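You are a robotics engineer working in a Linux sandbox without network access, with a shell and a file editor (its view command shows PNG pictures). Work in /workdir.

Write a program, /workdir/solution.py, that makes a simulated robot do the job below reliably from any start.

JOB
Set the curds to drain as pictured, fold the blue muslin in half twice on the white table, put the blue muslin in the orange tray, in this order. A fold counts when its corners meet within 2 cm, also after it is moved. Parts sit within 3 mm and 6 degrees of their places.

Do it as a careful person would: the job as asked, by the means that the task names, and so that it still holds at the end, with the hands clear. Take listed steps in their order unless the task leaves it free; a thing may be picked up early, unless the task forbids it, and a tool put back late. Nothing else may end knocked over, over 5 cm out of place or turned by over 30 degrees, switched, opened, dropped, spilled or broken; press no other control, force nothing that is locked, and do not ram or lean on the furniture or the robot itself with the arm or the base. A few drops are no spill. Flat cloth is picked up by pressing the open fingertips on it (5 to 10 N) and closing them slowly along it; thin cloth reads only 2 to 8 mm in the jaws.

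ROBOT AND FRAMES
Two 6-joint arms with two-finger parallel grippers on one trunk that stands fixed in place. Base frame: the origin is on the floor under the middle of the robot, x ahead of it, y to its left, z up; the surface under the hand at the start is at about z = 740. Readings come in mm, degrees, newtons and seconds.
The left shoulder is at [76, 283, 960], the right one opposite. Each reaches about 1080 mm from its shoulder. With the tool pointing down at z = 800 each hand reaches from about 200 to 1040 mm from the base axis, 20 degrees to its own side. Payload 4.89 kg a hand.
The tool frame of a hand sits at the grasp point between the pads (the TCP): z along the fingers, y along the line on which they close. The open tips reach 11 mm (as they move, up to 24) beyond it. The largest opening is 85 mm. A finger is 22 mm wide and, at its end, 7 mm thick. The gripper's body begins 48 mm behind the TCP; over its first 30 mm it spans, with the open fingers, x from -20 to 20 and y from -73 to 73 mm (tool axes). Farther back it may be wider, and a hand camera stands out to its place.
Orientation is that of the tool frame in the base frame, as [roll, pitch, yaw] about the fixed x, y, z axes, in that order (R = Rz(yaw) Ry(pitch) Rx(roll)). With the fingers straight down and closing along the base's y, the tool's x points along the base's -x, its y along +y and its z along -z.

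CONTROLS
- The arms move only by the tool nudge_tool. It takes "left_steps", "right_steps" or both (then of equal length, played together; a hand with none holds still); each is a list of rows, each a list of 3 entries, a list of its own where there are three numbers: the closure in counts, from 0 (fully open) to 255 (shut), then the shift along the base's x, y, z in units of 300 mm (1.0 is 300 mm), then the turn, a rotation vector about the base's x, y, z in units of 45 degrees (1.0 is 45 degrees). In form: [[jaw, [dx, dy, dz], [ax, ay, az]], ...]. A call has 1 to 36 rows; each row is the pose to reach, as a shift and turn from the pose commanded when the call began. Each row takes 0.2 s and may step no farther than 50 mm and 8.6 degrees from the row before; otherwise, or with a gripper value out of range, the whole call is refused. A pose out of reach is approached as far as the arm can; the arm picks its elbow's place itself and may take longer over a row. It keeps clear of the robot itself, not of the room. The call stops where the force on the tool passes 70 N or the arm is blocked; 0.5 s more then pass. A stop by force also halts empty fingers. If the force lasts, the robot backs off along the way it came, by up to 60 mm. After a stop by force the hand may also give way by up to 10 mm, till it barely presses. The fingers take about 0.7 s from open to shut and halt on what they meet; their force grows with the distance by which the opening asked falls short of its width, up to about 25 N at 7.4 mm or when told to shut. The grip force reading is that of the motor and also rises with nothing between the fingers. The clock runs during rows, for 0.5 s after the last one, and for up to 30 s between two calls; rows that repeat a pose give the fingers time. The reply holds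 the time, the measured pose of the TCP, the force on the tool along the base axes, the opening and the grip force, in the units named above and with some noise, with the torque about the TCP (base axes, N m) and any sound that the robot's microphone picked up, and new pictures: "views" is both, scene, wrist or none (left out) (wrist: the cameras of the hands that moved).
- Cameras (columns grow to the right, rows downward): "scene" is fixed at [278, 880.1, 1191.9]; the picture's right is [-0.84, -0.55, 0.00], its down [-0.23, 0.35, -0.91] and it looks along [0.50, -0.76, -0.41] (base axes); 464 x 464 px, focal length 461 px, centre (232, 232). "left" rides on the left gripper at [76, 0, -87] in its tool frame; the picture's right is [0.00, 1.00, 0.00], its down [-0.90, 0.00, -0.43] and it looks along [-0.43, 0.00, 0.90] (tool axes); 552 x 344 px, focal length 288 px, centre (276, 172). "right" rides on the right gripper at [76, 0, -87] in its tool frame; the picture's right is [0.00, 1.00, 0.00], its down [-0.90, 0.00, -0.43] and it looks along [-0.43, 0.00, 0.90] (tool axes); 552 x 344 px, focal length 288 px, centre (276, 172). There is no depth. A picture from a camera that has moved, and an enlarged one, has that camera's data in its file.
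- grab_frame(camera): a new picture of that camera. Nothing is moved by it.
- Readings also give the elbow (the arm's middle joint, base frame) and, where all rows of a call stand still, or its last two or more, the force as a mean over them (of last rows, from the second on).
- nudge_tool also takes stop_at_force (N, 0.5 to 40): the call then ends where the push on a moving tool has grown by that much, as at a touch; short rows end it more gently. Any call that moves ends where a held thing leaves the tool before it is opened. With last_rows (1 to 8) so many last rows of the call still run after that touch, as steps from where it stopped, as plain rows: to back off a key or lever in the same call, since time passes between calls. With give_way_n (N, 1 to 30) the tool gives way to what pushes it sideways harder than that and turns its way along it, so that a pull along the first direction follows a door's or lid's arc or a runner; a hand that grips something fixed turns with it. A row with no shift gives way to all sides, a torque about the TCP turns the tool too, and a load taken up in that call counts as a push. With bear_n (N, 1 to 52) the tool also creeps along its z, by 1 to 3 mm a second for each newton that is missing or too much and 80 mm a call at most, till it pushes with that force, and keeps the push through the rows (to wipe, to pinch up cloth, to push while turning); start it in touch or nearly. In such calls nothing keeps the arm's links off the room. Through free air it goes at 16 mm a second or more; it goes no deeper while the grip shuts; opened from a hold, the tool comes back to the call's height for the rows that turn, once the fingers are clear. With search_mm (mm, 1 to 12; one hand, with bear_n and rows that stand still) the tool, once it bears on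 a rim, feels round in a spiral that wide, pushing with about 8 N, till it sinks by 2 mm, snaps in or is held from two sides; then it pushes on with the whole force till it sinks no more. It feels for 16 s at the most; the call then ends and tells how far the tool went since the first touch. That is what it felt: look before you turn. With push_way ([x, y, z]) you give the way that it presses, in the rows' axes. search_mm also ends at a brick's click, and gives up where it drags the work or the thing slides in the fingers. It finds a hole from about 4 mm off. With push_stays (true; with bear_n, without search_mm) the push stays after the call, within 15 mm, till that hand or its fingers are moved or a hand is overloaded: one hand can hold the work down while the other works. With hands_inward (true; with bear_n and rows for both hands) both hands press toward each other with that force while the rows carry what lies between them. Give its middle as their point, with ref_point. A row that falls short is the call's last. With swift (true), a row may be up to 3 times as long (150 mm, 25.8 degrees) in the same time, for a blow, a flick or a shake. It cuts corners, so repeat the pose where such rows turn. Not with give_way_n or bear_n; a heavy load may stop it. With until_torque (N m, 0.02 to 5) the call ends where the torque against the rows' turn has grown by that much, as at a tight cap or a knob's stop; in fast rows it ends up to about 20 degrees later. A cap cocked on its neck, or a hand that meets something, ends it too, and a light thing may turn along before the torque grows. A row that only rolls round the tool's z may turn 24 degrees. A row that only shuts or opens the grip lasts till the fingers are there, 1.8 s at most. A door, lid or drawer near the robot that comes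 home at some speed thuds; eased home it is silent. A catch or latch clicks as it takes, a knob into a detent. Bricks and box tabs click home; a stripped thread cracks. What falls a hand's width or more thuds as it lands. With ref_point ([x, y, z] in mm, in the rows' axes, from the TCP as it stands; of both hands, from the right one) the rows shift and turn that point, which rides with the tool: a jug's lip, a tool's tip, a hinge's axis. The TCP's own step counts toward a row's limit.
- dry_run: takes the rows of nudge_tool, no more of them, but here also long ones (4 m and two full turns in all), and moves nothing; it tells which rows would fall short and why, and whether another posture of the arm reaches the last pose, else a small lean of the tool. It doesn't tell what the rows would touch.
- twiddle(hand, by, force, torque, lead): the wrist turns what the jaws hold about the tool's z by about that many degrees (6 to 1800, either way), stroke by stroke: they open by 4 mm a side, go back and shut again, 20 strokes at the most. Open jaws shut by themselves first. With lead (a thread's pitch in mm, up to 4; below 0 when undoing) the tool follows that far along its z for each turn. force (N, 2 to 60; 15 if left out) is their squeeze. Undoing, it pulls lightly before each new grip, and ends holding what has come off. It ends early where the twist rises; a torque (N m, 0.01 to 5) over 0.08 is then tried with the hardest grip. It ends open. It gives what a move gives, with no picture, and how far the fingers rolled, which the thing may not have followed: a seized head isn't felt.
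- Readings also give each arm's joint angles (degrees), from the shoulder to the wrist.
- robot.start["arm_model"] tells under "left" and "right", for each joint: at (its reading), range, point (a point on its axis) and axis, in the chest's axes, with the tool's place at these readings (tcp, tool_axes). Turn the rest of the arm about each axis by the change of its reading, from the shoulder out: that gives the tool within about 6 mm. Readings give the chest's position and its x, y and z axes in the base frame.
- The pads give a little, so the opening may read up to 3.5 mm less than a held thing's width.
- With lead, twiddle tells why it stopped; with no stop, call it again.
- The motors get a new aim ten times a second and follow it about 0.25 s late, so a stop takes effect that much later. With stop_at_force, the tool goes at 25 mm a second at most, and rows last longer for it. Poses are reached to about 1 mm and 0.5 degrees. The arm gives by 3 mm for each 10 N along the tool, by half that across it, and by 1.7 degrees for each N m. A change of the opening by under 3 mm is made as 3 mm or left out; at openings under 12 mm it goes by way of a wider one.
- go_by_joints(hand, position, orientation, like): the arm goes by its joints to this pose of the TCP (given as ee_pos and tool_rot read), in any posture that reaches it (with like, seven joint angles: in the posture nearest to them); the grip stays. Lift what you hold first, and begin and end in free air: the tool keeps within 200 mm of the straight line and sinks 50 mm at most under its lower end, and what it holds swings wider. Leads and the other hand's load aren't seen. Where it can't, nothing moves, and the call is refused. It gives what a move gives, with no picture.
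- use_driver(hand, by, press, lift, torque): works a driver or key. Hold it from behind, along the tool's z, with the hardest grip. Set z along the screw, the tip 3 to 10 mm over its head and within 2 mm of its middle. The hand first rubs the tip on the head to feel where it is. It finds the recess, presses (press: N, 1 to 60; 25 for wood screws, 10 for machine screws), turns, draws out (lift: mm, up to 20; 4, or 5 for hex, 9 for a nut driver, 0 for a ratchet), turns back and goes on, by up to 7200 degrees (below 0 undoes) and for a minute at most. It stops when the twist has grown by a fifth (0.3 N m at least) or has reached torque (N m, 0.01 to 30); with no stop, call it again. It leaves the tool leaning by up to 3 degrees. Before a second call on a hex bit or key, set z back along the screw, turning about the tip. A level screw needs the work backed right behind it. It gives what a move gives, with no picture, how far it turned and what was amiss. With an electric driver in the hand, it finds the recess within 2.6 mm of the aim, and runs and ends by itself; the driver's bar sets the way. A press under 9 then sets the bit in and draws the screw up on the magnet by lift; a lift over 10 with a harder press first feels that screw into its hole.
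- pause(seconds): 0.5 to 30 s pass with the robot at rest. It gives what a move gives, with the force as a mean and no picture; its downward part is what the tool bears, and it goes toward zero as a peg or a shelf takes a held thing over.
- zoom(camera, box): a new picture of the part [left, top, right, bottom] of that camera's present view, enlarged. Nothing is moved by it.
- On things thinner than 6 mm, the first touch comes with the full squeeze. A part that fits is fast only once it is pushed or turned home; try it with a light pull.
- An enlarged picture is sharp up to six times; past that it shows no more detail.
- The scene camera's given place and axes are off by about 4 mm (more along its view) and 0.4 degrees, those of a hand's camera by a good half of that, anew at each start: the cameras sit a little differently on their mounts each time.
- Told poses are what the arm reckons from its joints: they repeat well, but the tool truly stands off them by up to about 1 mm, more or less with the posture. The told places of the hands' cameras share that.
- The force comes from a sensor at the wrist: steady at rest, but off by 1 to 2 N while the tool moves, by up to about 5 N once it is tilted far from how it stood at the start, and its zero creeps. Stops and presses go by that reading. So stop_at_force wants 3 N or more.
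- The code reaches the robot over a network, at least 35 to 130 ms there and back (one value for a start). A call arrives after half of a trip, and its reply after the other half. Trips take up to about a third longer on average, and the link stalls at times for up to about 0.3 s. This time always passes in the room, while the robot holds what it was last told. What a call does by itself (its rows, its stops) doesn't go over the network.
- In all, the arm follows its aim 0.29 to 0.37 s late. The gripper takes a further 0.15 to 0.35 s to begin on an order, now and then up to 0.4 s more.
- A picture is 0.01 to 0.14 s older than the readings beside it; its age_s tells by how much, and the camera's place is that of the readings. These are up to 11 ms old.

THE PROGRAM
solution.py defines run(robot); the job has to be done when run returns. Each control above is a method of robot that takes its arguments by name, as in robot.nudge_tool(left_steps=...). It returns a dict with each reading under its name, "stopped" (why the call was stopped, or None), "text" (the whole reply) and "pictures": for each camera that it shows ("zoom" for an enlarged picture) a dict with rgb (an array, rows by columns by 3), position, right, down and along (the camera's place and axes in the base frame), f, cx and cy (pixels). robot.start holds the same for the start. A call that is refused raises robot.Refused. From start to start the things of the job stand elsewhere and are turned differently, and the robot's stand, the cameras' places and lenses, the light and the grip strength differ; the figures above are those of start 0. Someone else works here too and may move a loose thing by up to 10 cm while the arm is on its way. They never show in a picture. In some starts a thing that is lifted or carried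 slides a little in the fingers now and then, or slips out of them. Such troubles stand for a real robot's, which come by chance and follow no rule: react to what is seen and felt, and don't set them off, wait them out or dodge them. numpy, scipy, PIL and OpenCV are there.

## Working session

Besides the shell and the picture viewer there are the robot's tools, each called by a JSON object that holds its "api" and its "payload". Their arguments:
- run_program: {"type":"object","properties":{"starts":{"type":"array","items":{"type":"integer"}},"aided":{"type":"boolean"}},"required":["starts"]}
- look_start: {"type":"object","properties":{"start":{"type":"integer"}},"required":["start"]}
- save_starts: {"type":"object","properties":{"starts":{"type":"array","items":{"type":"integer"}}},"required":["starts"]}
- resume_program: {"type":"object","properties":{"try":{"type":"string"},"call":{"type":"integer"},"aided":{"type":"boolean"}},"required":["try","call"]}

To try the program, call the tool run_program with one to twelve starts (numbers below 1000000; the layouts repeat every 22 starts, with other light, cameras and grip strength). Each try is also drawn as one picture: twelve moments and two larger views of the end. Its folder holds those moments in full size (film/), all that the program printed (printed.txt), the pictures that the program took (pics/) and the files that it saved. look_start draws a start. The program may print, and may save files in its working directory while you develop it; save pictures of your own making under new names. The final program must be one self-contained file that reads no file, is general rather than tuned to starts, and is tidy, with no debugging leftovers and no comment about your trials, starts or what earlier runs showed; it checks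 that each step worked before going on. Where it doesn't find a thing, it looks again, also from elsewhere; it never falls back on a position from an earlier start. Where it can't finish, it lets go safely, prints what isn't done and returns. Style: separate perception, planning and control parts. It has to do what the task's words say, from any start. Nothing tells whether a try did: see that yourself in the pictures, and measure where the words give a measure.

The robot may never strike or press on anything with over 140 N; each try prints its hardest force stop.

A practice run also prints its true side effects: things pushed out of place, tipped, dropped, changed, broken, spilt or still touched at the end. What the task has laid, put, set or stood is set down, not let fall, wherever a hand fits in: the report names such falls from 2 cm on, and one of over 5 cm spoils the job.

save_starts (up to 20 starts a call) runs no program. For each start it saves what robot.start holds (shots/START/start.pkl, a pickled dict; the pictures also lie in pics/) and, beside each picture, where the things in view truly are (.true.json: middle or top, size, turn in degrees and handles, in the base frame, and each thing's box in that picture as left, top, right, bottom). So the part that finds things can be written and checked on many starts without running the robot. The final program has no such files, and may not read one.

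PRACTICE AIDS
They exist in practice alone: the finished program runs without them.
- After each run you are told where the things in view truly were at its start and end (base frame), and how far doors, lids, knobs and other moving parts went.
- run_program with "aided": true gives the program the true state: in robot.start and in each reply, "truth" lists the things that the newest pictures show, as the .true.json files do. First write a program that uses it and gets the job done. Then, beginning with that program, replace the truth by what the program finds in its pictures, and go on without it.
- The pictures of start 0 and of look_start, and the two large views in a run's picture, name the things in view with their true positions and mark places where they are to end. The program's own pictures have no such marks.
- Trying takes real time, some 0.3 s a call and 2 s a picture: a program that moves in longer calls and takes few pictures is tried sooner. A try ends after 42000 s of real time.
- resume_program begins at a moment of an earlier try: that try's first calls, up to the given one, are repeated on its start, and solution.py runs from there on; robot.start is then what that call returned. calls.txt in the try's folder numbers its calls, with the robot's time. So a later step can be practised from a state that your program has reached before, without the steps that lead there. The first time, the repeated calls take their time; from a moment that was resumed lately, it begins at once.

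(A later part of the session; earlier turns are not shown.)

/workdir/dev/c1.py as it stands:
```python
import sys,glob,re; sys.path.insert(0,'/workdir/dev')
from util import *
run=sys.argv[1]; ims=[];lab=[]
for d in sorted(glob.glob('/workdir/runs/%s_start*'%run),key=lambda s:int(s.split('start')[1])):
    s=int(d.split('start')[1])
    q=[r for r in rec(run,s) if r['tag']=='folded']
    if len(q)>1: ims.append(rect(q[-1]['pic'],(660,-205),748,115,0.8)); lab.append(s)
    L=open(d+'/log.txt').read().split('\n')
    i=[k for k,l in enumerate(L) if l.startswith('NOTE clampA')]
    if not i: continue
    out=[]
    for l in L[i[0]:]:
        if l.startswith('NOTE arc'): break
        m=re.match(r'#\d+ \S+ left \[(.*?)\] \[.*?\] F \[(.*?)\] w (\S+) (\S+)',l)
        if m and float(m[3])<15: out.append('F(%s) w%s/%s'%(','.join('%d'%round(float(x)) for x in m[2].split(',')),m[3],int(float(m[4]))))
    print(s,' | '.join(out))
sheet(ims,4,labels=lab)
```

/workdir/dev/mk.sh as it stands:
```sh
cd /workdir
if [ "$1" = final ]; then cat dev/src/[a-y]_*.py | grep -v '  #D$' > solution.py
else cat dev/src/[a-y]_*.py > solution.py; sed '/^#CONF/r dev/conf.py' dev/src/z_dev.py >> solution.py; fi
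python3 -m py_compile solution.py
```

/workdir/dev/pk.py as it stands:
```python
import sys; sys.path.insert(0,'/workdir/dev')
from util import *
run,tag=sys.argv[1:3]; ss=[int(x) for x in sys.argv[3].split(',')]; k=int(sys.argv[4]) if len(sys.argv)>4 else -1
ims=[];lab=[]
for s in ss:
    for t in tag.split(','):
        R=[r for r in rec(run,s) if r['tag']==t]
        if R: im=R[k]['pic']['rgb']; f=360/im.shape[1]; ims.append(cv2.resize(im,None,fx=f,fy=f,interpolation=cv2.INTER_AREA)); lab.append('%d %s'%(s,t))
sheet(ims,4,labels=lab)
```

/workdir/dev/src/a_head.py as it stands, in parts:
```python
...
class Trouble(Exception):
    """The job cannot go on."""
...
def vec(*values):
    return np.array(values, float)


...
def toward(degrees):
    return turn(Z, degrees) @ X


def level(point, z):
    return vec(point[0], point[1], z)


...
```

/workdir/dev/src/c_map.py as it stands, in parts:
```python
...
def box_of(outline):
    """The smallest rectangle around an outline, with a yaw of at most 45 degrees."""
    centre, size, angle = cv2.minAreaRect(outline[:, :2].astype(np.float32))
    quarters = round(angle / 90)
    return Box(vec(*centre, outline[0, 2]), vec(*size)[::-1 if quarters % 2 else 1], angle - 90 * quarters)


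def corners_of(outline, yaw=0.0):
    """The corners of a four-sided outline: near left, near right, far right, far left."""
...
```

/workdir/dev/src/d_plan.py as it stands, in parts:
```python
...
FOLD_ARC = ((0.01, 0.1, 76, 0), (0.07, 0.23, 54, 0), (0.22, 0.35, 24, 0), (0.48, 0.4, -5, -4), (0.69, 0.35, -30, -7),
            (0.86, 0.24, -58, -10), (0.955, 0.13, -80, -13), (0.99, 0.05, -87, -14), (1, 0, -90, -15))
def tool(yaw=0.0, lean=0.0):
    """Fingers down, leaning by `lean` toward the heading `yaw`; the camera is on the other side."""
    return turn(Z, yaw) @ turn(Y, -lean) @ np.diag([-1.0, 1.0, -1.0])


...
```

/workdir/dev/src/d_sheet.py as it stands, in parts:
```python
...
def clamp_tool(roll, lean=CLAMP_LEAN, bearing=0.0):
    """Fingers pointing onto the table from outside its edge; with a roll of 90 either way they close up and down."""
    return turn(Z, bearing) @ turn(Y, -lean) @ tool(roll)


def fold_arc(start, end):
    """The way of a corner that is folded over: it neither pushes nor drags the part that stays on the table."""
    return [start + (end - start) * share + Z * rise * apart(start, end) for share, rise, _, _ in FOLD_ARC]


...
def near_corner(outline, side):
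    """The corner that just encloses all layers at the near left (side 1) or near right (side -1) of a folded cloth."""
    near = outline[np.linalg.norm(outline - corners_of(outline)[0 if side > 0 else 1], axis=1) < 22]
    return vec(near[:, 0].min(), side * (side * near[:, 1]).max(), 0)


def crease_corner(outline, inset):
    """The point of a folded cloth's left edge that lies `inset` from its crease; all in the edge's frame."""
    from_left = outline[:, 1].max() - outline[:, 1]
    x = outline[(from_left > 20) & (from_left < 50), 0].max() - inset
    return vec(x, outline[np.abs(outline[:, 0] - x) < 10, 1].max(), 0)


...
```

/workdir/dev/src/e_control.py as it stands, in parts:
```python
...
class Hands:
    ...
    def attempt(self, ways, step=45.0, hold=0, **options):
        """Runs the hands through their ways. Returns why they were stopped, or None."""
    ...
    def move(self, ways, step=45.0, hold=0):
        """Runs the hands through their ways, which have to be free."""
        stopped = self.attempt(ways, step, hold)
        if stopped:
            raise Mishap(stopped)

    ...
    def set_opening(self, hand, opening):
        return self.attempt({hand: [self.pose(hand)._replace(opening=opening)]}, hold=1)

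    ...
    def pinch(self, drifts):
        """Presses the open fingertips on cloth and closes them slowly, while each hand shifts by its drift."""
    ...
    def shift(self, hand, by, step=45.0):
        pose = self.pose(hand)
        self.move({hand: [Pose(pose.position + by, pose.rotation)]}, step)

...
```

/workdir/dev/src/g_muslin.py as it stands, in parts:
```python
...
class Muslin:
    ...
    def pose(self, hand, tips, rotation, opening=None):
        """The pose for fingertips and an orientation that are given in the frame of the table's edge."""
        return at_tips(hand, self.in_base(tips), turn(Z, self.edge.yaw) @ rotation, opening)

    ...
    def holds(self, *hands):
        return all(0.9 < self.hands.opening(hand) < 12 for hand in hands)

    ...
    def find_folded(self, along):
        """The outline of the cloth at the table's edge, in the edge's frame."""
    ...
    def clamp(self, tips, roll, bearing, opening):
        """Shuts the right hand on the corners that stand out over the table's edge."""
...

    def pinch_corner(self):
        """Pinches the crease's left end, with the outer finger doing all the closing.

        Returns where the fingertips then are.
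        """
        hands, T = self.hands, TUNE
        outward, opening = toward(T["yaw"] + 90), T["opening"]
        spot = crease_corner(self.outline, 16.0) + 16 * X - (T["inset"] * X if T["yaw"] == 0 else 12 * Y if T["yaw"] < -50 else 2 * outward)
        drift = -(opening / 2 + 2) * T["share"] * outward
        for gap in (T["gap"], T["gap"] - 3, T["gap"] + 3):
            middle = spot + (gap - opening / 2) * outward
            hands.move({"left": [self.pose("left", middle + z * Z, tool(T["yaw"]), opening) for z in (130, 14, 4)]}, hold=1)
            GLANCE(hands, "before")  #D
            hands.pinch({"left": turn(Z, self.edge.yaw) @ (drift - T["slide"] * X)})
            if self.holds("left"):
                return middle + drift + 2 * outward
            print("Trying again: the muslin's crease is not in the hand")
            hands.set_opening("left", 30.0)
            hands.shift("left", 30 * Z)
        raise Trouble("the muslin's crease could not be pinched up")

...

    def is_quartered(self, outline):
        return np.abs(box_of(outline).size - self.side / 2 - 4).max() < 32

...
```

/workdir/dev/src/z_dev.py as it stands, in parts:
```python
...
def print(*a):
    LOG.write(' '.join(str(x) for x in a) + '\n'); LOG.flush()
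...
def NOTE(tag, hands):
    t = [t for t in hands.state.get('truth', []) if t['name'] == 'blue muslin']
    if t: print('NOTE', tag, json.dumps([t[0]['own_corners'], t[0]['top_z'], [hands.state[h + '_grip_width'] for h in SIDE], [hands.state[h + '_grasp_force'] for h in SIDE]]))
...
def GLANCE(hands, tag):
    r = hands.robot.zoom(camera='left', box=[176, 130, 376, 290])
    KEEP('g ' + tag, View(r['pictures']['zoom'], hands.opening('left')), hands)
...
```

View /workdir/dev/h.png

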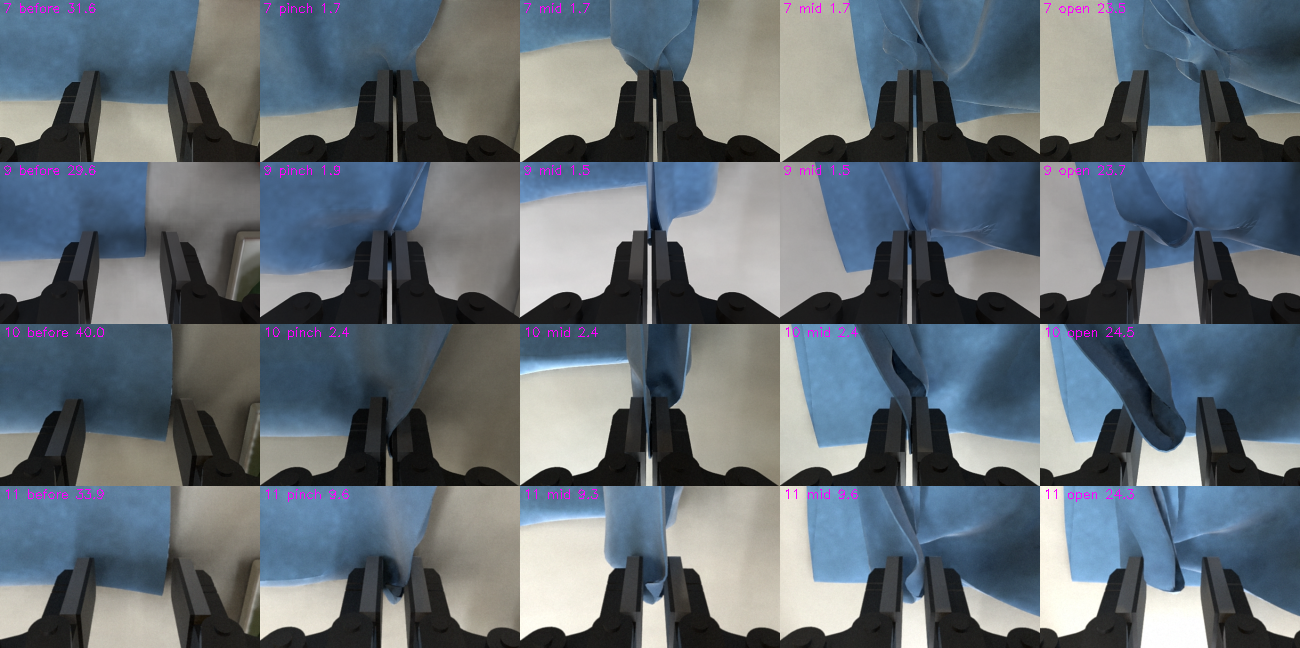

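```bash
cd /workdir && python3 - <<'E'
p='dev/src/g_muslin.py'; s=open(p).read()
a=s.index('    def pinch_corner(self):'); b=s.index('    def is_quartered')
new='''    def pinch_edge(self, spot, gap):
        """Pinches both layers at the cloth's raised left edge, with the outer finger doing all the closing."""
        opening = TUNE["opening"]
        way = [self.pose("left", spot + vec(0, gap - opening / 2, z), tool(), opening) for z in (130, 14, 4)]
        self.hands.move({"left": way}, hold=1)
        GLANCE(self.hands, "before")  #D
        self.hands.pinch({"left": -(opening / 2 + 2) * toward(self.edge.yaw + 90)})
        NOTE("pinchB", self.hands)  #D
        GLANCE(self.hands, "pinch")  #D

    def fold_again(self):
        """Takes the left end of the folded cloth in both hands and lays it on the right end."""
        hands, T = self.hands, TUNE
        near_left, near_right = near_corner(self.outline, 1), near_corner(self.outline, -1)
        mirror = (near_left[1] + near_right[1]) / 2

        def opposite(point):
            return vec(point[0] + near_right[0] - near_left[0], 2 * mirror - point[1], 0)

        corner, spot = vec(-3, near_left[1] - 16, 1), crease_corner(self.outline, T["inset"])
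        hands.move({"right": [self.pose("right", corner + vec(-50, 0, 40), clamp_tool(90), 50.0)]}, 40.0)
        self.clamp(corner, 90, 0, 50.0)
        NOTE("clampA", hands)  #D
        crease = spot - (T["opening"] - 4) * Y
        corner_end, crease_end = opposite(corner) + vec(1, T["over"], 16), opposite(crease) + vec(-T["slack_end"], T["short"], T["high"])
        left = [self.pose("left", tips, tool()) for tips in fold_arc(crease - T["slack"] * X, crease_end)]
        right = [self.pose("right", tips, clamp_tool(roll)) for tips, (_, _, roll, _) in zip(fold_arc(corner, corner_end), FOLD_ARC)]
        right[0] = self.pose("right", corner + vec(T["lift"] / 5, -T["lift"] / 4, T["lift"]), clamp_tool(60))
        for gap in (4.0, 7.0, 2.0):
            hands.move({"right": right[:1]}, 25.0)
            self.pinch_edge(spot, gap)
            if self.holds("left"):
                hands.attempt({"left": left[:2], "right": right[:2]}, 22.0, hold=2)
            if self.holds("left"):
                break
            print("Trying again: the muslin's crease is not in the hand")
            hands.set_opening("left", 30.0)
            hands.shift("left", 30 * Z)
        else:
            raise Trouble("the muslin's crease could not be pinched up")
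        NOTE("mid", hands)  #D
        GLANCE(hands, "mid")  #D
        hands.move({"left": left[2:], "right": right[2:]}, 22.0, hold=1)
        NOTE("mid", hands)  #D
        NOTE("arc", hands)  #D
        GLANCE(hands, "arc")  #D
        hands.set_opening("left", T["gape"])
        GLANCE(hands, "open")  #D
        swept = level(crease_end - T["sweep"] * Y + T["slack_end"] * X, T["low"])
        hands.move({"left": [self.pose("left", tips, tool()) for tips in (swept, swept + 45 * Z)]}, 15.0)
        hands.move({"left": [self.pose("left", vec(70, mirror + 20, 190), tool(), 85.0)]}, 35.0)
        hands.set_opening("right", 16.0)
        NOTE("open", hands)  #D
        hands.move({"right": [self.pose("right", corner_end + vec(x, 0, z), clamp_tool(-90), opening)
                              for x, z, opening in ((-15, -2, None), (-50, -4, None), (-58, -14, 45.0))]}, 25.0)
        self.outline = self.find_folded(mirror - 50)
        NOTE("fold2", hands)  #D
        print("FOLD2", corners_of(self.outline)[:, :2].ravel(), box_of(self.outline))  #D
        if not self.is_quartered(self.outline):
            raise Trouble("the second fold came out askew")

'''
s=s[:a]+new+s[b:]
open(p,'w').write(s)
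E
cat > dev/conf.py <<'E'
MODE = "cloth"
TUNE = dict(opening=40.0, inset=20, slack=7, slack_end=5, short=3, high=14, gape=24.0, sweep=40, low=17, lift=50, over=-2)
B = dict(lift=65, inset=24, opening=44.0, sweep=44, low=20, high=16)
C = dict(lift=65, inset=20, sweep=34, low=17, gape=18.0, short=6)
VARIANTS = {0: {}, 1: {}, 2: {}, 3: {}, 4: B, 5: B, 6: B, 7: B, 8: C, 9: C, 10: C, 11: C}
E
sh dev/mk.sh
```

```text
(no output)
```

{"api": "run_program", "payload": {"starts": [0,1,2,3,4,5,6,7,8,9,10,11], "aided": true}}

```text
start 0: the program ran to its end; ended at 131 s after 82 calls; force stops 0; side effects: none; picture: runs/027_start0/film.png
truly, at the start (base frame, mm): green curd mould middle [851.0, 190.0, 770.0], turned -96.0 degrees; stemmed follower middle [787.0, 323.0, 770.0], turned -85.0 degrees; ring weight middle [772.0, 421.0, 750.0], turned -90.0 degrees; yellow curd mould middle [937.0, 199.0, 770.0], turned -91.0 degrees; stemmed follower middle [772.0, 215.0, 770.0], turned -78.0 degrees; ring weight middle [865.0, 404.0, 750.0], turned -60.0 degrees; red curd mould middle [652.0, 107.0, 770.0], turned -90.0 degrees; stemmed follower middle [888.0, 331.0, 770.0], turned -89.0 degrees; ring weight middle [954.0, 401.0, 750.0], turned -82.0 degrees; pressing bar middle [679.0, 297.0, 746.0], turned -73.0 degrees; blue muslin middle [836.0, -121.0, 740.0], its own corners [[681.0, 38.0, 741.0], [678.0, -265.0, 741.0], [982.0, -273.0, 741.0], [984.0, 29.0, 742.0]], 100% lying open; white table top [950.0, -70.0, 740.0], turned -90.0 degrees; cloth tray top [800.0, -436.0, 744.0], turned -72.0 degrees; orange tray middle [800.0, -436.0, 755.0], turned -72.0 degrees
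truly, at the end (base frame, mm): green curd mould middle [851.0, 190.0, 770.0], turned -96.0 degrees; stemmed follower middle [787.0, 323.0, 770.0], turned -85.0 degrees; ring weight middle [772.0, 421.0, 750.0], turned -90.0 degrees; yellow curd mould middle [937.0, 199.0, 770.0], turned -91.0 degrees; stemmed follower middle [772.0, 215.0, 770.0], turned -78.0 degrees; ring weight middle [865.0, 404.0, 750.0], turned -60.0 degrees; red curd mould middle [652.0, 107.0, 770.0], turned -90.0 degrees; stemmed follower middle [888.0, 331.0, 770.0], turned -89.0 degrees; ring weight middle [954.0, 401.0, 750.0], turned -82.0 degrees; pressing bar middle [679.0, 297.0, 746.0], turned -73.0 degrees; blue muslin middle [782.0, -392.0, 752.0], its own corners [[749.0, -484.0, 746.0], [745.0, -479.0, 746.0], [744.0, -482.0, 745.0], [753.0, -478.0, 749.0]], 25% lying open; white table top [950.0, -70.0, 740.0], turned -90.0 degrees; cloth tray top [800.0, -436.0, 744.0], turned -72.0 degrees; orange tray middle [800.0, -436.0, 755.0], turned -72.0 degrees

start 1: the program ran to its end; ended at 132 s after 74 calls; force stops 0; side effects: none; picture: runs/027_start1/film.png
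truly, at the start (base frame, mm): green curd mould middle [849.0, 198.0, 770.0], turned -85.0 degrees; stemmed follower middle [720.0, 286.0, 770.0], turned -89.0 degrees; ring weight middle [759.0, 383.0, 750.0], turned -80.0 degrees; yellow curd mould middle [942.0, 202.0, 770.0], turned -111.0 degrees; stemmed follower middle [790.0, 273.0, 770.0], turned -89.0 degrees; ring weight middle [845.0, 362.0, 750.0], turned -90.0 degrees; red curd mould middle [758.0, 185.0, 770.0], turned -64.0 degrees; stemmed follower middle [916.0, 291.0, 770.0], turned -80.0 degrees; ring weight middle [954.0, 367.0, 750.0], turned -109.0 degrees; pressing bar middle [657.0, 266.0, 746.0], turned -92.0 degrees; blue muslin middle [836.0, -121.0, 740.0], its own corners [[681.0, 38.0, 741.0], [678.0, -265.0, 741.0], [982.0, -273.0, 741.0], [984.0, 29.0, 742.0]], 100% lying open; white table top [950.0, -70.0, 740.0], turned -90.0 degrees; cloth tray top [919.0, -432.0, 744.0], turned -94.0 degrees
truly, at the end (base frame, mm): green curd mould middle [849.0, 198.0, 770.0], turned -85.0 degrees; stemmed follower middle [720.0, 286.0, 770.0], turned -89.0 degrees; ring weight middle [759.0, 383.0, 750.0], turned -80.0 degrees; yellow curd mould middle [942.0, 202.0, 770.0], turned -111.0 degrees; stemmed follower middle [790.0, 273.0, 770.0], turned -89.0 degrees; ring weight middle [845.0, 362.0, 750.0], turned -90.0 degrees; red curd mould middle [758.0, 185.0, 770.0], turned -64.0 degrees; stemmed follower middle [916.0, 291.0, 770.0], turned -80.0 degrees; ring weight middle [954.0, 367.0, 750.0], turned -109.0 degrees; pressing bar middle [657.0, 266.0, 746.0], turned -92.0 degrees; blue muslin middle [925.0, -435.0, 748.0], its own corners [[846.0, -504.0, 745.0], [853.0,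 -485.0, 745.0], [855.0, -488.0, 745.0], [854.0, -506.0, 746.0]], 26% lying open; white table top [950.0, -70.0, 740.0], turned -90.0 degrees; cloth tray top [919.0, -432.0, 744.0], turned -94.0 degrees; orange tray middle [919.0, -432.0, 755.0], turned -94.0 degrees

start 2: the program ran to its end; ended at 128 s after 74 calls; force stops 0; side effects: none; picture: runs/027_start2/film.png
truly, at the start (base frame, mm): green curd mould middle [851.0, 185.0, 770.0], turned -101.0 degrees; stemmed follower middle [767.0, 240.0, 770.0], turned -111.0 degrees; ring weight middle [766.0, 361.0, 750.0], turned -80.0 degrees; yellow curd mould middle [939.0, 213.0, 770.0], turned -82.0 degrees; stemmed follower middle [842.0, 299.0, 770.0], turned -86.0 degrees; ring weight middle [844.0, 393.0, 750.0], turned -66.0 degrees; red curd mould middle [676.0, 99.0, 770.0], turned -75.0 degrees; stemmed follower middle [952.0, 295.0, 770.0], turned -97.0 degrees; ring weight middle [936.0, 370.0, 750.0], turned -78.0 degrees; pressing bar middle [689.0, 309.0, 746.0], turned -84.0 degrees; blue muslin middle [836.0, -121.0, 740.0], its own corners [[681.0, 38.0, 741.0], [678.0, -265.0, 741.0], [982.0, -273.0, 741.0], [984.0, 29.0, 742.0]], 100% lying open; white table top [950.0, -70.0, 740.0], turned -90.0 degrees; cloth tray top [947.0, -468.0, 744.0], turned -124.0 degrees
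truly, at the end (base frame, mm): green curd mould middle [851.0, 185.0, 770.0], turned -101.0 degrees; stemmed follower middle [767.0, 240.0, 770.0], turned -111.0 degrees; ring weight middle [766.0, 361.0, 750.0], turned -80.0 degrees; yellow curd mould middle [939.0, 213.0, 770.0], turned -82.0 degrees; stemmed follower middle [842.0, 299.0, 770.0], turned -86.0 degrees; ring weight middle [844.0, 393.0, 750.0], turned -66.0 degrees; red curd mould middle [676.0, 99.0, 770.0], turned -75.0 degrees; stemmed follower middle [952.0, 295.0, 770.0], turned -97.0 degrees; ring weight middle [936.0, 370.0, 750.0], turned -78.0 degrees; pressing bar middle [689.0, 309.0, 746.0], turned -84.0 degrees; blue muslin middle [950.0, -468.0, 748.0], its own corners [[971.0, -568.0, 746.0], [964.0, -559.0, 746.0], [966.0, -562.0, 745.0], [970.0, -557.0, 749.0]], 27% lying open; white table top [950.0, -70.0, 740.0], turned -90.0 degrees; cloth tray top [947.0, -468.0, 744.0], turned -124.0 degrees; orange tray middle [947.0, -468.0, 755.0], turned -124.0 degrees

start 3: the program ran to its end; ended at 136 s after 72 calls; force stops 0; side effects: none; picture: runs/027_start3/film.png
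truly, at the start (base frame, mm): green curd mould middle [847.0, 181.0, 770.0], turned -78.0 degrees; stemmed follower middle [749.0, 284.0, 770.0], turned -84.0 degrees; ring weight middle [766.0, 387.0, 750.0], turned -63.0 degrees; yellow curd mould middle [938.0, 202.0, 770.0], turned -104.0 degrees; stemmed follower middle [874.0, 311.0, 770.0], turned -86.0 degrees; ring weight middle [855.0, 408.0, 750.0], turned -119.0 degrees; red curd mould middle [752.0, 192.0, 770.0], turned -90.0 degrees; stemmed follower middle [1021.0, 283.0, 770.0], turned -80.0 degrees; ring weight middle [956.0, 383.0, 750.0], turned -77.0 degrees; pressing bar middle [682.0, 245.0, 746.0], turned -85.0 degrees; blue muslin middle [836.0, -121.0, 740.0], its own corners [[681.0, 38.0, 741.0], [678.0, -265.0, 741.0], [982.0, -273.0, 741.0], [984.0, 29.0, 742.0]], 100% lying open; white table top [950.0, -70.0, 740.0], turned -90.0 degrees; cloth tray top [867.0, -447.0, 744.0], turned -114.0 degrees; old wedge middle [717.0, 764.0, 752.0], turned 10.0 degrees; mustard portion middle [600.0, 765.0, 752.0], turned -90.0 degrees
truly, at the end (base frame, mm): green curd mould middle [847.0, 181.0, 770.0], turned -78.0 degrees; stemmed follower middle [749.0, 284.0, 770.0], turned -84.0 degrees; ring weight middle [766.0, 387.0, 750.0], turned -63.0 degrees; yellow curd mould middle [938.0, 202.0, 770.0], turned -104.0 degrees; stemmed follower middle [874.0, 311.0, 770.0], turned -86.0 degrees; ring weight middle [855.0, 408.0, 750.0], turned -119.0 degrees; red curd mould middle [752.0, 192.0, 770.0], turned -90.0 degrees; stemmed follower middle [1021.0, 283.0, 770.0], turned -80.0 degrees; ring weight middle [956.0, 383.0, 750.0], turned -77.0 degrees; pressing bar middle [682.0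, 245.0, 746.0], turned -85.0 degrees; blue muslin middle [865.0, -445.0, 748.0], its own corners [[774.0, -489.0, 745.0], [781.0, -477.0, 746.0], [778.0, -481.0, 745.0], [783.0, -488.0, 749.0]], 27% lying open; white table top [950.0, -70.0, 740.0], turned -90.0 degrees; cloth tray top [867.0, -447.0, 744.0], turned -114.0 degrees; orange tray middle [867.0, -447.0, 755.0], turned -114.0 degrees

start 4: the program ran to its end; ended at 155 s after 81 calls; force stops 0; side effects: none; picture: runs/027_start4/film.png
truly, at the start (base frame, mm): green curd mould middle [850.0, 182.0, 770.0], turned -93.0 degrees; stemmed follower middle [752.0, 331.0, 770.0], turned -62.0 degrees; ring weight middle [841.0, 433.0, 750.0], turned -109.0 degrees; yellow curd mould middle [941.0, 187.0, 770.0], turned -105.0 degrees; stemmed follower middle [855.0, 262.0, 770.0], turned -91.0 degrees; ring weight middle [864.0, 361.0, 750.0], turned -74.0 degrees; red curd mould middle [765.0, 194.0, 770.0], turned -88.0 degrees; stemmed follower middle [945.0, 280.0, 770.0], turned -70.0 degrees; ring weight middle [970.0, 400.0, 750.0], turned -108.0 degrees; pressing bar middle [661.0, 228.0, 746.0], turned -76.0 degrees; blue muslin middle [836.0, -121.0, 740.0], its own corners [[681.0, 38.0, 741.0], [678.0, -265.0, 741.0], [982.0, -273.0, 741.0], [984.0, 30.0, 742.0]], 100% lying open; white table top [950.0, -70.0, 740.0], turned -90.0 degrees; cloth tray top [872.0, -462.0, 744.0], turned -65.0 degrees
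truly, at the end (base frame, mm): green curd mould middle [850.0, 182.0, 770.0], turned -93.0 degrees; stemmed follower middle [752.0, 331.0, 770.0], turned -62.0 degrees; ring weight middle [841.0, 433.0, 750.0], turned -109.0 degrees; yellow curd mould middle [941.0, 187.0, 770.0], turned -105.0 degrees; stemmed follower middle [855.0, 262.0, 770.0], turned -91.0 degrees; ring weight middle [864.0, 361.0, 750.0], turned -74.0 degrees; red curd mould middle [765.0, 194.0, 770.0], turned -88.0 degrees; stemmed follower middle [945.0, 280.0, 770.0], turned -70.0 degrees; ring weight middle [970.0, 400.0, 750.0], turned -108.0 degrees; pressing bar middle [661.0, 228.0, 746.0], turned -76.0 degrees; blue muslin middle [888.0, -309.0, 765.0], its own corners [[922.0, -338.0, 808.0], [913.0, -327.0, 800.0], [907.0, -337.0, 795.0], [917.0, -327.0, 810.0]], 17% lying open; white table top [950.0, -70.0, 740.0], turned -90.0 degrees; cloth tray top [872.0, -466.0, 744.0], turned -66.0 degrees; orange tray middle [872.0, -466.0, 755.0], turned -66.0 degrees

start 5: the program ran to its end; ended at 129 s after 72 calls; force stops 0; side effects: none; picture: runs/027_start5/film.png
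truly, at the start (base frame, mm): green curd mould middle [851.0, 174.0, 770.0], turned -85.0 degrees; stemmed follower middle [766.0, 305.0, 770.0], turned -88.0 degrees; ring weight middle [817.0, 431.0, 750.0], turned -87.0 degrees; yellow curd mould middle [956.0, 181.0, 770.0], turned -68.0 degrees; stemmed follower middle [853.0, 277.0, 770.0], turned -88.0 degrees; ring weight middle [877.0, 357.0, 750.0], turned -95.0 degrees; red curd mould middle [756.0, 189.0, 770.0], turned -116.0 degrees; stemmed follower middle [937.0, 280.0, 770.0], turned -80.0 degrees; ring weight middle [957.0, 356.0, 750.0], turned -86.0 degrees; pressing bar middle [651.0, 303.0, 746.0], turned -95.0 degrees; blue muslin middle [836.0, -121.0, 740.0], its own corners [[681.0, 38.0, 741.0], [678.0, -265.0, 741.0], [982.0, -273.0, 741.0], [984.0, 29.0, 742.0]], 100% lying open; white table top [950.0, -70.0, 740.0], turned -90.0 degrees; cloth tray top [883.0, -441.0, 744.0], turned -122.0 degrees; orange tray middle [883.0, -441.0, 755.0], turned -122.0 degrees
truly, at the end (base frame, mm): green curd mould middle [851.0, 174.0, 770.0], turned -85.0 degrees; stemmed follower middle [766.0, 305.0, 770.0], turned -88.0 degrees; ring weight middle [817.0, 431.0, 750.0], turned -87.0 degrees; yellow curd mould middle [956.0, 181.0, 770.0], turned -68.0 degrees; stemmed follower middle [853.0, 277.0, 770.0], turned -88.0 degrees; ring weight middle [877.0, 357.0, 750.0], turned -95.0 degrees; red curd mould middle [756.0, 189.0, 770.0], turned -116.0 degrees; stemmed follower middle [937.0, 280.0, 770.0], turned -80.0 degrees; ring weight middle [957.0, 356.0, 750.0], turned -86.0 degrees; pressing bar middle [651.0, 303.0, 746.0], turned -95.0 degrees; blue muslin middle [880.0,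 -448.0, 749.0], its own corners [[891.0, -542.0, 749.0], [901.0, -536.0, 746.0], [903.0, -537.0, 745.0], [912.0, -536.0, 747.0]], 26% lying open; white table top [950.0, -70.0, 740.0], turned -90.0 degrees; cloth tray top [883.0, -441.0, 744.0], turned -122.0 degrees; orange tray middle [883.0, -441.0, 755.0], turned -122.0 degrees

start 6: the program ran to its end; ended at 124 s after 72 calls; force stops 0; side effects: none; picture: runs/027_start6/film.png
truly, at the start (base frame, mm): green curd mould middle [840.0, 195.0, 770.0], turned -87.0 degrees; stemmed follower middle [778.0, 302.0, 770.0], turned -106.0 degrees; ring weight middle [783.0, 402.0, 750.0], turned -92.0 degrees; yellow curd mould middle [949.0, 184.0, 770.0], turned -100.0 degrees; stemmed follower middle [878.0, 339.0, 770.0], turned -91.0 degrees; ring weight middle [867.0, 416.0, 750.0], turned -71.0 degrees; red curd mould middle [761.0, 195.0, 770.0], turned -80.0 degrees; stemmed follower middle [938.0, 259.0, 770.0], turned -90.0 degrees; ring weight middle [962.0, 377.0, 750.0], turned -114.0 degrees; pressing bar middle [661.0, 225.0, 746.0], turned -87.0 degrees; blue muslin middle [836.0, -121.0, 740.0], its own corners [[681.0, 38.0, 741.0], [678.0, -265.0, 741.0], [982.0, -273.0, 741.0], [984.0, 29.0, 742.0]], 100% lying open; white table top [950.0, -70.0, 740.0], turned -90.0 degrees; cloth tray top [820.0, -440.0, 744.0], turned -105.0 degrees; mustard portion middle [600.0, 765.0, 752.0], turned -90.0 degrees
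truly, at the end (base frame, mm): green curd mould middle [840.0, 195.0, 770.0], turned -87.0 degrees; stemmed follower middle [778.0, 302.0, 770.0], turned -106.0 degrees; ring weight middle [783.0, 402.0, 750.0], turned -92.0 degrees; yellow curd mould middle [949.0, 184.0, 770.0], turned -100.0 degrees; stemmed follower middle [878.0, 339.0, 770.0], turned -91.0 degrees; ring weight middle [867.0, 416.0, 750.0], turned -71.0 degrees; red curd mould middle [761.0, 195.0, 770.0], turned -80.0 degrees; stemmed follower middle [938.0, 259.0, 770.0], turned -90.0 degrees; ring weight middle [962.0, 377.0, 750.0], turned -114.0 degrees; pressing bar middle [661.0, 225.0, 746.0], turned -87.0 degrees; blue muslin middle [821.0, -439.0, 748.0], its own corners [[735.0, -490.0, 746.0], [740.0, -487.0, 746.0], [738.0, -489.0, 745.0], [740.0, -486.0, 749.0]], 27% lying open; white table top [950.0, -70.0, 740.0], turned -90.0 degrees; cloth tray top [820.0, -440.0, 744.0], turned -105.0 degrees; orange tray middle [820.0, -440.0, 755.0], turned -105.0 degrees

start 7: the program ran to its end; ended at 143 s after 78 calls; force stops 0; side effects: none; picture: runs/027_start7/film.png
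truly, at the start (base frame, mm): green curd mould middle [847.0, 216.0, 770.0], turned -88.0 degrees; stemmed follower middle [755.0, 280.0, 770.0], turned -100.0 degrees; ring weight middle [864.0, 441.0, 750.0], turned -77.0 degrees; yellow curd mould middle [936.0, 212.0, 770.0], turned -105.0 degrees; stemmed follower middle [857.0, 341.0, 770.0], turned -81.0 degrees; ring weight middle [756.0, 361.0, 750.0], turned -81.0 degrees; red curd mould middle [660.0, 95.0, 770.0], turned -75.0 degrees; stemmed follower middle [1011.0, 325.0, 770.0], turned -99.0 degrees; ring weight middle [921.0, 378.0, 750.0], turned -90.0 degrees; pressing bar middle [686.0, 258.0, 746.0], turned -93.0 degrees; blue muslin middle [836.0, -121.0, 740.0], its own corners [[681.0, 38.0, 741.0], [678.0, -265.0, 741.0], [982.0, -273.0, 741.0], [984.0, 29.0, 742.0]], 100% lying open; white table top [950.0, -70.0, 740.0], turned -90.0 degrees; cloth tray top [937.0, -432.0, 744.0], turned -76.0 degrees
truly, at the end (base frame, mm): green curd mould middle [847.0, 216.0, 770.0], turned -88.0 degrees; stemmed follower middle [755.0, 280.0, 770.0], turned -100.0 degrees; ring weight middle [864.0, 441.0, 750.0], turned -77.0 degrees; yellow curd mould middle [936.0, 212.0, 770.0], turned -105.0 degrees; stemmed follower middle [857.0, 341.0, 770.0], turned -81.0 degrees; ring weight middle [756.0, 361.0, 750.0], turned -81.0 degrees; red curd mould middle [660.0, 95.0, 770.0], turned -75.0 degrees; stemmed follower middle [1011.0, 325.0, 770.0], turned -99.0 degrees; ring weight middle [921.0, 378.0, 750.0], turned -90.0 degrees; pressing bar middle [686.0, 258.0, 746.0], turned -93.0 degrees; blue muslin middle [934.0, -428.0, 750.0], its own corners [[879.0, -502.0, 747.0], [883.0,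 -501.0, 746.0], [883.0, -502.0, 745.0], [892.0, -514.0, 746.0]], 24% lying open; white table top [950.0, -70.0, 740.0], turned -90.0 degrees; cloth tray top [937.0, -432.0, 744.0], turned -76.0 degrees; orange tray middle [937.0, -432.0, 755.0], turned -76.0 degrees

start 8: the program ran to its end; ended at 138 s after 74 calls; force stops 0; side effects: none; picture: runs/027_start8/film.png
truly, at the start (base frame, mm): green curd mould middle [840.0, 215.0, 770.0], turned -90.0 degrees; stemmed follower middle [771.0, 309.0, 770.0], turned -79.0 degrees; ring weight middle [791.0, 405.0, 750.0], turned -107.0 degrees; yellow curd mould middle [938.0, 185.0, 770.0], turned -110.0 degrees; stemmed follower middle [854.0, 304.0, 770.0], turned -89.0 degrees; ring weight middle [855.0, 388.0, 750.0], turned -91.0 degrees; red curd mould middle [752.0, 208.0, 770.0], turned -106.0 degrees; stemmed follower middle [962.0, 296.0, 770.0], turned -91.0 degrees; ring weight middle [929.0, 385.0, 750.0], turned -115.0 degrees; pressing bar middle [666.0, 274.0, 746.0], turned -93.0 degrees; blue muslin middle [836.0, -121.0, 740.0], its own corners [[681.0, 38.0, 741.0], [678.0, -265.0, 741.0], [982.0, -273.0, 741.0], [984.0, 29.0, 742.0]], 100% lying open; white table top [950.0, -70.0, 740.0], turned -90.0 degrees; cloth tray top [786.0, -426.0, 744.0], turned -103.0 degrees; old wedge middle [717.0, 764.0, 752.0], turned 10.0 degrees
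truly, at the end (base frame, mm): green curd mould middle [840.0, 215.0, 770.0], turned -90.0 degrees; stemmed follower middle [771.0, 309.0, 770.0], turned -79.0 degrees; ring weight middle [791.0, 405.0, 750.0], turned -107.0 degrees; yellow curd mould middle [938.0, 185.0, 770.0], turned -110.0 degrees; stemmed follower middle [854.0, 304.0, 770.0], turned -89.0 degrees; ring weight middle [855.0, 388.0, 750.0], turned -91.0 degrees; red curd mould middle [752.0, 208.0, 770.0], turned -106.0 degrees; stemmed follower middle [962.0, 296.0, 770.0], turned -91.0 degrees; ring weight middle [929.0, 385.0, 750.0], turned -115.0 degrees; pressing bar middle [666.0, 274.0, 746.0], turned -93.0 degrees; blue muslin middle [789.0, -427.0, 748.0], its own corners [[708.0, -486.0, 746.0], [710.0, -482.0, 745.0], [711.0, -484.0, 745.0], [714.0, -483.0, 749.0]], 27% lying open; white table top [950.0, -70.0, 740.0], turned -90.0 degrees; cloth tray top [786.0, -426.0, 744.0], turned -103.0 degrees; orange tray middle [786.0, -426.0, 755.0], turned -103.0 degrees

start 9: the program ran to its end; ended at 145 s after 72 calls; force stops 0; side effects: none; picture: runs/027_start9/film.png
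truly, at the start (base frame, mm): green curd mould middle [847.0, 211.0, 770.0], turned -101.0 degrees; stemmed follower middle [758.0, 229.0, 770.0], turned -94.0 degrees; ring weight middle [883.0, 439.0, 750.0], turned -85.0 degrees; yellow curd mould middle [959.0, 184.0, 770.0], turned -78.0 degrees; stemmed follower middle [819.0, 326.0, 770.0], turned -100.0 degrees; ring weight middle [807.0, 405.0, 750.0], turned -82.0 degrees; red curd mould middle [663.0, 91.0, 770.0], turned -89.0 degrees; stemmed follower middle [960.0, 285.0, 770.0], turned -85.0 degrees; ring weight middle [920.0, 363.0, 750.0], turned -70.0 degrees; pressing bar middle [657.0, 274.0, 746.0], turned -100.0 degrees; blue muslin middle [836.0, -121.0, 740.0], its own corners [[681.0, 38.0, 741.0], [678.0, -265.0, 741.0], [982.0, -273.0, 741.0], [984.0, 29.0, 742.0]], 100% lying open; white table top [950.0, -70.0, 740.0], turned -90.0 degrees; cloth tray top [873.0, -448.0, 744.0], turned -76.0 degrees; mustard portion middle [600.0, 765.0, 752.0], turned -90.0 degrees
truly, at the end (base frame, mm): green curd mould middle [847.0, 211.0, 770.0], turned -101.0 degrees; stemmed follower middle [758.0, 229.0, 770.0], turned -94.0 degrees; ring weight middle [883.0, 439.0, 750.0], turned -85.0 degrees; yellow curd mould middle [959.0, 184.0, 770.0], turned -78.0 degrees; stemmed follower middle [819.0, 326.0, 770.0], turned -100.0 degrees; ring weight middle [807.0, 405.0, 750.0], turned -82.0 degrees; red curd mould middle [663.0, 91.0, 770.0], turned -89.0 degrees; stemmed follower middle [960.0, 285.0, 770.0], turned -85.0 degrees; ring weight middle [920.0, 363.0, 750.0], turned -70.0 degrees; pressing bar middle [657.0, 274.0, 746.0], turned -100.0 degrees; blue muslin middle [873.0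, -443.0, 750.0], its own corners [[819.0, -520.0, 748.0], [831.0, -524.0, 746.0], [830.0, -528.0, 745.0], [836.0, -529.0, 747.0]], 26% lying open; white table top [950.0, -70.0, 740.0], turned -90.0 degrees; cloth tray top [873.0, -448.0, 744.0], turned -76.0 degrees; orange tray middle [873.0, -448.0, 755.0], turned -76.0 degrees

start 10: the program ran to its end; ended at 121 s after 74 calls; force stops 0; side effects: none; picture: runs/027_start10/film.png
truly, at the start (base frame, mm): green curd mould middle [854.0, 186.0, 770.0], turned -90.0 degrees; stemmed follower middle [781.0, 291.0, 770.0], turned -109.0 degrees; ring weight middle [848.0, 442.0, 750.0], turned -80.0 degrees; yellow curd mould middle [950.0, 187.0, 770.0], turned -105.0 degrees; stemmed follower middle [861.0, 289.0, 770.0], turned -99.0 degrees; ring weight middle [783.0, 366.0, 750.0], turned -81.0 degrees; red curd mould middle [755.0, 205.0, 770.0], turned -89.0 degrees; stemmed follower middle [955.0, 281.0, 770.0], turned -83.0 degrees; ring weight middle [957.0, 375.0, 750.0], turned -82.0 degrees; pressing bar middle [634.0, 242.0, 746.0], turned -91.0 degrees; blue muslin middle [836.0, -121.0, 740.0], its own corners [[681.0, 38.0, 741.0], [678.0, -265.0, 741.0], [982.0, -273.0, 741.0], [984.0, 29.0, 742.0]], 100% lying open; white table top [950.0, -70.0, 740.0], turned -90.0 degrees; cloth tray top [800.0, -442.0, 744.0], turned -120.0 degrees
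truly, at the end (base frame, mm): green curd mould middle [854.0, 186.0, 770.0], turned -90.0 degrees; stemmed follower middle [781.0, 291.0, 770.0], turned -109.0 degrees; ring weight middle [848.0, 442.0, 750.0], turned -80.0 degrees; yellow curd mould middle [950.0, 187.0, 770.0], turned -105.0 degrees; stemmed follower middle [861.0, 289.0, 770.0], turned -99.0 degrees; ring weight middle [783.0, 366.0, 750.0], turned -81.0 degrees; red curd mould middle [755.0, 205.0, 770.0], turned -89.0 degrees; stemmed follower middle [955.0, 281.0, 770.0], turned -83.0 degrees; ring weight middle [957.0, 375.0, 750.0], turned -82.0 degrees; pressing bar middle [634.0, 242.0, 746.0], turned -91.0 degrees; blue muslin middle [793.0, -438.0, 747.0], its own corners [[824.0, -533.0, 747.0], [823.0, -529.0, 746.0], [824.0, -532.0, 745.0], [822.0, -525.0, 749.0]], 27% lying open; white table top [950.0, -70.0, 740.0], turned -90.0 degrees; cloth tray top [800.0, -442.0, 744.0], turned -120.0 degrees; orange tray middle [800.0, -442.0, 755.0], turned -120.0 degrees

start 11: the program ran to its end; ended at 131 s after 72 calls; force stops 0; side effects: none; picture: runs/027_start11/film.png
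truly, at the start (base frame, mm): green curd mould middle [847.0, 177.0, 770.0], turned -102.0 degrees; stemmed follower middle [771.0, 298.0, 770.0], turned -83.0 degrees; ring weight middle [823.0, 436.0, 750.0], turned -67.0 degrees; yellow curd mould middle [931.0, 188.0, 770.0], turned -95.0 degrees; stemmed follower middle [854.0, 266.0, 770.0], turned -86.0 degrees; ring weight middle [760.0, 368.0, 750.0], turned -81.0 degrees; red curd mould middle [752.0, 218.0, 770.0], turned -98.0 degrees; stemmed follower middle [957.0, 306.0, 770.0], turned -71.0 degrees; ring weight middle [950.0, 411.0, 750.0], turned -82.0 degrees; pressing bar middle [665.0, 287.0, 746.0], turned -103.0 degrees; blue muslin middle [836.0, -121.0, 740.0], its own corners [[681.0, 38.0, 741.0], [678.0, -265.0, 741.0], [982.0, -273.0, 741.0], [984.0, 29.0, 742.0]], 100% lying open; white table top [950.0, -70.0, 740.0], turned -90.0 degrees; cloth tray top [846.0, -437.0, 744.0], turned -125.0 degrees
truly, at the end (base frame, mm): green curd mould middle [847.0, 177.0, 770.0], turned -102.0 degrees; stemmed follower middle [771.0, 298.0, 770.0], turned -83.0 degrees; ring weight middle [823.0, 436.0, 750.0], turned -67.0 degrees; yellow curd mould middle [931.0, 188.0, 770.0], turned -95.0 degrees; stemmed follower middle [854.0, 266.0, 770.0], turned -86.0 degrees; ring weight middle [760.0, 368.0, 750.0], turned -81.0 degrees; red curd mould middle [752.0, 218.0, 770.0], turned -98.0 degrees; stemmed follower middle [957.0, 306.0, 770.0], turned -71.0 degrees; ring weight middle [950.0, 411.0, 750.0], turned -82.0 degrees; pressing bar middle [665.0, 287.0, 746.0], turned -103.0 degrees; blue muslin middle [848.0, -434.0, 752.0], its own corners [[867.0, -531.0, 746.0], [865.0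, -528.0, 745.0], [867.0, -528.0, 745.0], [866.0, -525.0, 749.0]], 25% lying open; white table top [950.0, -70.0, 740.0], turned -90.0 degrees; cloth tray top [846.0, -437.0, 744.0], turned -125.0 degrees; orange tray middle [846.0, -437.0, 755.0], turned -125.0 degrees
```

```bash
cd /workdir && python3 dev/st.py 027 fold1,pinchB,mid,open,fold2,clamp4,hang,laid,gape,end | sed 's/| fold1[^|]*//; s/{[^}]*}//'; python3 dev/c1.py 027; cp dev/g.png dev/g1.png; python3 dev/pk.py 027 end 0,1,2,3,4,5,6,7,8,9,10,11; grep -h "Not done" runs/027*/log.txt
```

```text
0:  | pinchB B+(1,1) w8.8 | B+(1,2) | B+(0,-1) | open *25* e(4,0,20) | fold2 *11* e(2,-1,6) B(-20,-7) dA(-2,-5,-7) dB(-1,3,2) | clamp4 *7* e(2,-2,2) w3.5 | hang *6* e(3,0,-1) w3.3 | laid *6* e(2,0,0) | gape *7* e(4,-2,2) | end *11* e(6,0,2) top792
1:  | pinchB B+(2,1) w8.4 | B+(2,0) | B+(2,0) | open *26* e(-3,-4,24) | fold2 *14* e(-4,-9,6) B(-16,-5) dA(-4,4,-3) dB(-1,4,4) | clamp4 *22* e(-6,-16,8) w3.2 | hang *21* e(-2,-12,14) w2.9 | laid *21* e(-2,-15,12) | gape *23* e(-2,-18,10) | end *21* e(-4,-18,0) top779
2:  | pinchB B+(2,2) w2.0 | B+(2,0) | B+(2,-2) | open *23* e(2,-4,20) | fold2 *11* e(-3,-4,7) B(-18,-4) dA(-8,-2,-3) dB(0,3,3) | clamp4 *12* e(-2,-6,6) w4.0 | hang *9* e(2,0,6) w3.2 | laid *10* e(3,-3,6) | gape *12* e(6,-2,6) | end *11* e(6,-2,2) top773
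3:  | pinchB B+(1,2) w6.4 | B+(2,2) | B+(0,5) | open *23* e(0,-7,20) | fold2 *12* e(-2,-8,6) B(-16,-5) dA(-7,-1,-5) dB(-2,5,4) | clamp4 *13* e(-2,-9,4) w3.2 | hang *14* e(-1,-8,6) w2.8 | laid *14* e(-2,-8,6) | gape *15* e(-2,-11,4) | end *14* e(-1,-10,2) top765
4:  | pinchB B+(2,2) w3.6 | B+(2,2) | B+(4,-2) | open *22* e(0,-2,18) | fold2 *10* e(-1,-4,4) B(-14,-6) dA(-1,-1,-9) dB(-1,4,2) | clamp4 *9* e(-3,-5,4) w3.2 | <ng the muslin in the tray; the tray was not found.> | TRAYMOVED
5:  | pinchB B+(1,7) w2.3 | B+(2,6) | B+(2,5) | open *24* e(0,-8,20) | fold2 *22* e(0,-8,18) B(-20,-4) dA(-6,2,-2) dB(-2,3,4) | clamp4 *15* e(-7,-3,6) w4.4 | hang *16* e(-1,1,10) w3.2 | laid *15* e(-1,-2,8) | gape *19* e(2,-4,7) | end *22* e(0,-2,2) top770
6:  | pinchB B+(1,4) w2.9 | B+(1,2) | B+(2,0) | open *27* e(-4,1,22) | fold2 *12* e(-6,0,4) B(-14,-7) dA(-1,-4,-11) dB(-1,5,2) | clamp4 *12* e(-6,-2,6) w3.6 | hang *9* e(1,1,7) w2.9 | laid *9* e(-2,0,6) | gape *8* e(-2,0,6) | end *7* e(-2,0,2) top770
7:  | pinchB B+(1,4) w7.5 | B+(0,6) | B+(1,6) | open *25* e(2,-8,21) | fold2 *16* e(-2,-9,12) B(-20,-4) dA(-6,5,1) dB(-1,3,4) | clamp4 *16* e(-4,-8,6) w4.1 | hang *15* e(0,-4,8) w3.1 | laid *16* e(1,-6,7) | gape *18* e(2,-10,5) | end *18* e(2,-6,1) top766
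8:  | pinchB B+(0,2) w3.2 | B+(0,2) | B+(1,-1) | open *23* e(2,1,19) | fold2 *12* e(0,-1,6) B(-16,-7) dA(0,-2,-9) dB(-1,4,2) | clamp4 *7* e(-2,-2,4) w3.2 | hang *5* e(1,-2,2) w3.2 | laid *7* e(0,-2,4) | gape *8* e(0,-2,4) | end *7* e(0,-2,2) top772
9:  | pinchB B+(0,4) w2.2 | B+(1,4) | B+(2,0) | open *23* e(-2,-2,20) | fold2 *20* e(-2,-1,16) B(-16,-4) dA(-7,3,0) dB(-1,3,5) | clamp4 *16* e(-7,2,4) w4.1 | hang *16* e(-3,4,6) w3.3 | laid *15* e(-4,2,5) | gape *18* e(-4,0,6) | end *19* e(-3,2,2) top764
10:  | pinchB B+(1,2) w2.4 | B+(1,1) | B+(2,-2) | open *22* e(0,0,20) | fold2 *10* e(-2,-2,4) B(-14,-6) dA(-2,-3,-9) dB(-1,4,1) | clamp4 *7* e(-2,-2,4) w3.6 | hang *5* e(0,1,2) w3.2 | laid *5* e(0,0,4) | gape *6* e(0,0,4) | end *8* e(0,2,2) top768
11:  | pinchB B+(2,2) w3.5 | B+(2,2) | B+(3,-4) | open *24* e(-2,2,20) | fold2 *12* e(-4,0,5) B(-16,-6) dA(-2,-2,-9) dB(-1,3,3) | clamp4 *8* e(-4,0,4) w3.2 | hang *7* e(-1,2,4) w3.2 | laid *7* e(-2,0,5) | gape *9* e(-2,-1,6) | end *7* e(0,0,2) top775
0 F(-5,3,8) w8.8/20 | F(-3,1,0) w3.5/7 | F(-5,-1,3) w4.0/9
1 F(0,3,8) w8.4/12 | F(0,1,-1) w8.1/11 | F(-2,0,0) w2.0/29
2 F(0,1,7) w2.0/29 | F(-1,0,1) w2.0/28 | F(-4,-2,1) w2.0/29
3 F(-1,1,5) w6.4/20 | F(-1,1,0) w2.0/41 | F(-2,-2,0) w2.0/40
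4 F(0,2,6) w3.6/22 | F(0,1,-1) w3.6/22 | F(0,0,0) w3.6/21
5 F(-1,2,8) w2.3/7 | F(-1,0,0) w2.3/7 | F(-3,-2,0) w2.9/7
6 F(-1,2,6) w2.9/10 | F(0,0,-1) w2.9/11 | F(-3,-2,0) w2.9/11
7 F(-1,3,7) w7.5/22 | F(-1,0,-2) w2.7/4 | F(-3,-1,-1) w3.1/6
8 F(0,2,6) w3.2/25 | F(0,0,0) w3.2/26 | F(0,0,1) w3.2/25
9 F(-2,2,8) w2.2/16 | F(0,0,0) w2.2/16 | F(-3,-1,0) w2.2/16
10 F(0,2,8) w2.4/19 | F(1,0,-1) w2.4/19 | F(-2,-2,0) w2.4/19
11 F(-1,2,6) w3.5/15 | F(0,1,0) w3.5/15 | F(-1,0,1) w3.5/15
Not done: putting the muslin in the tray; the tray was not found.
```

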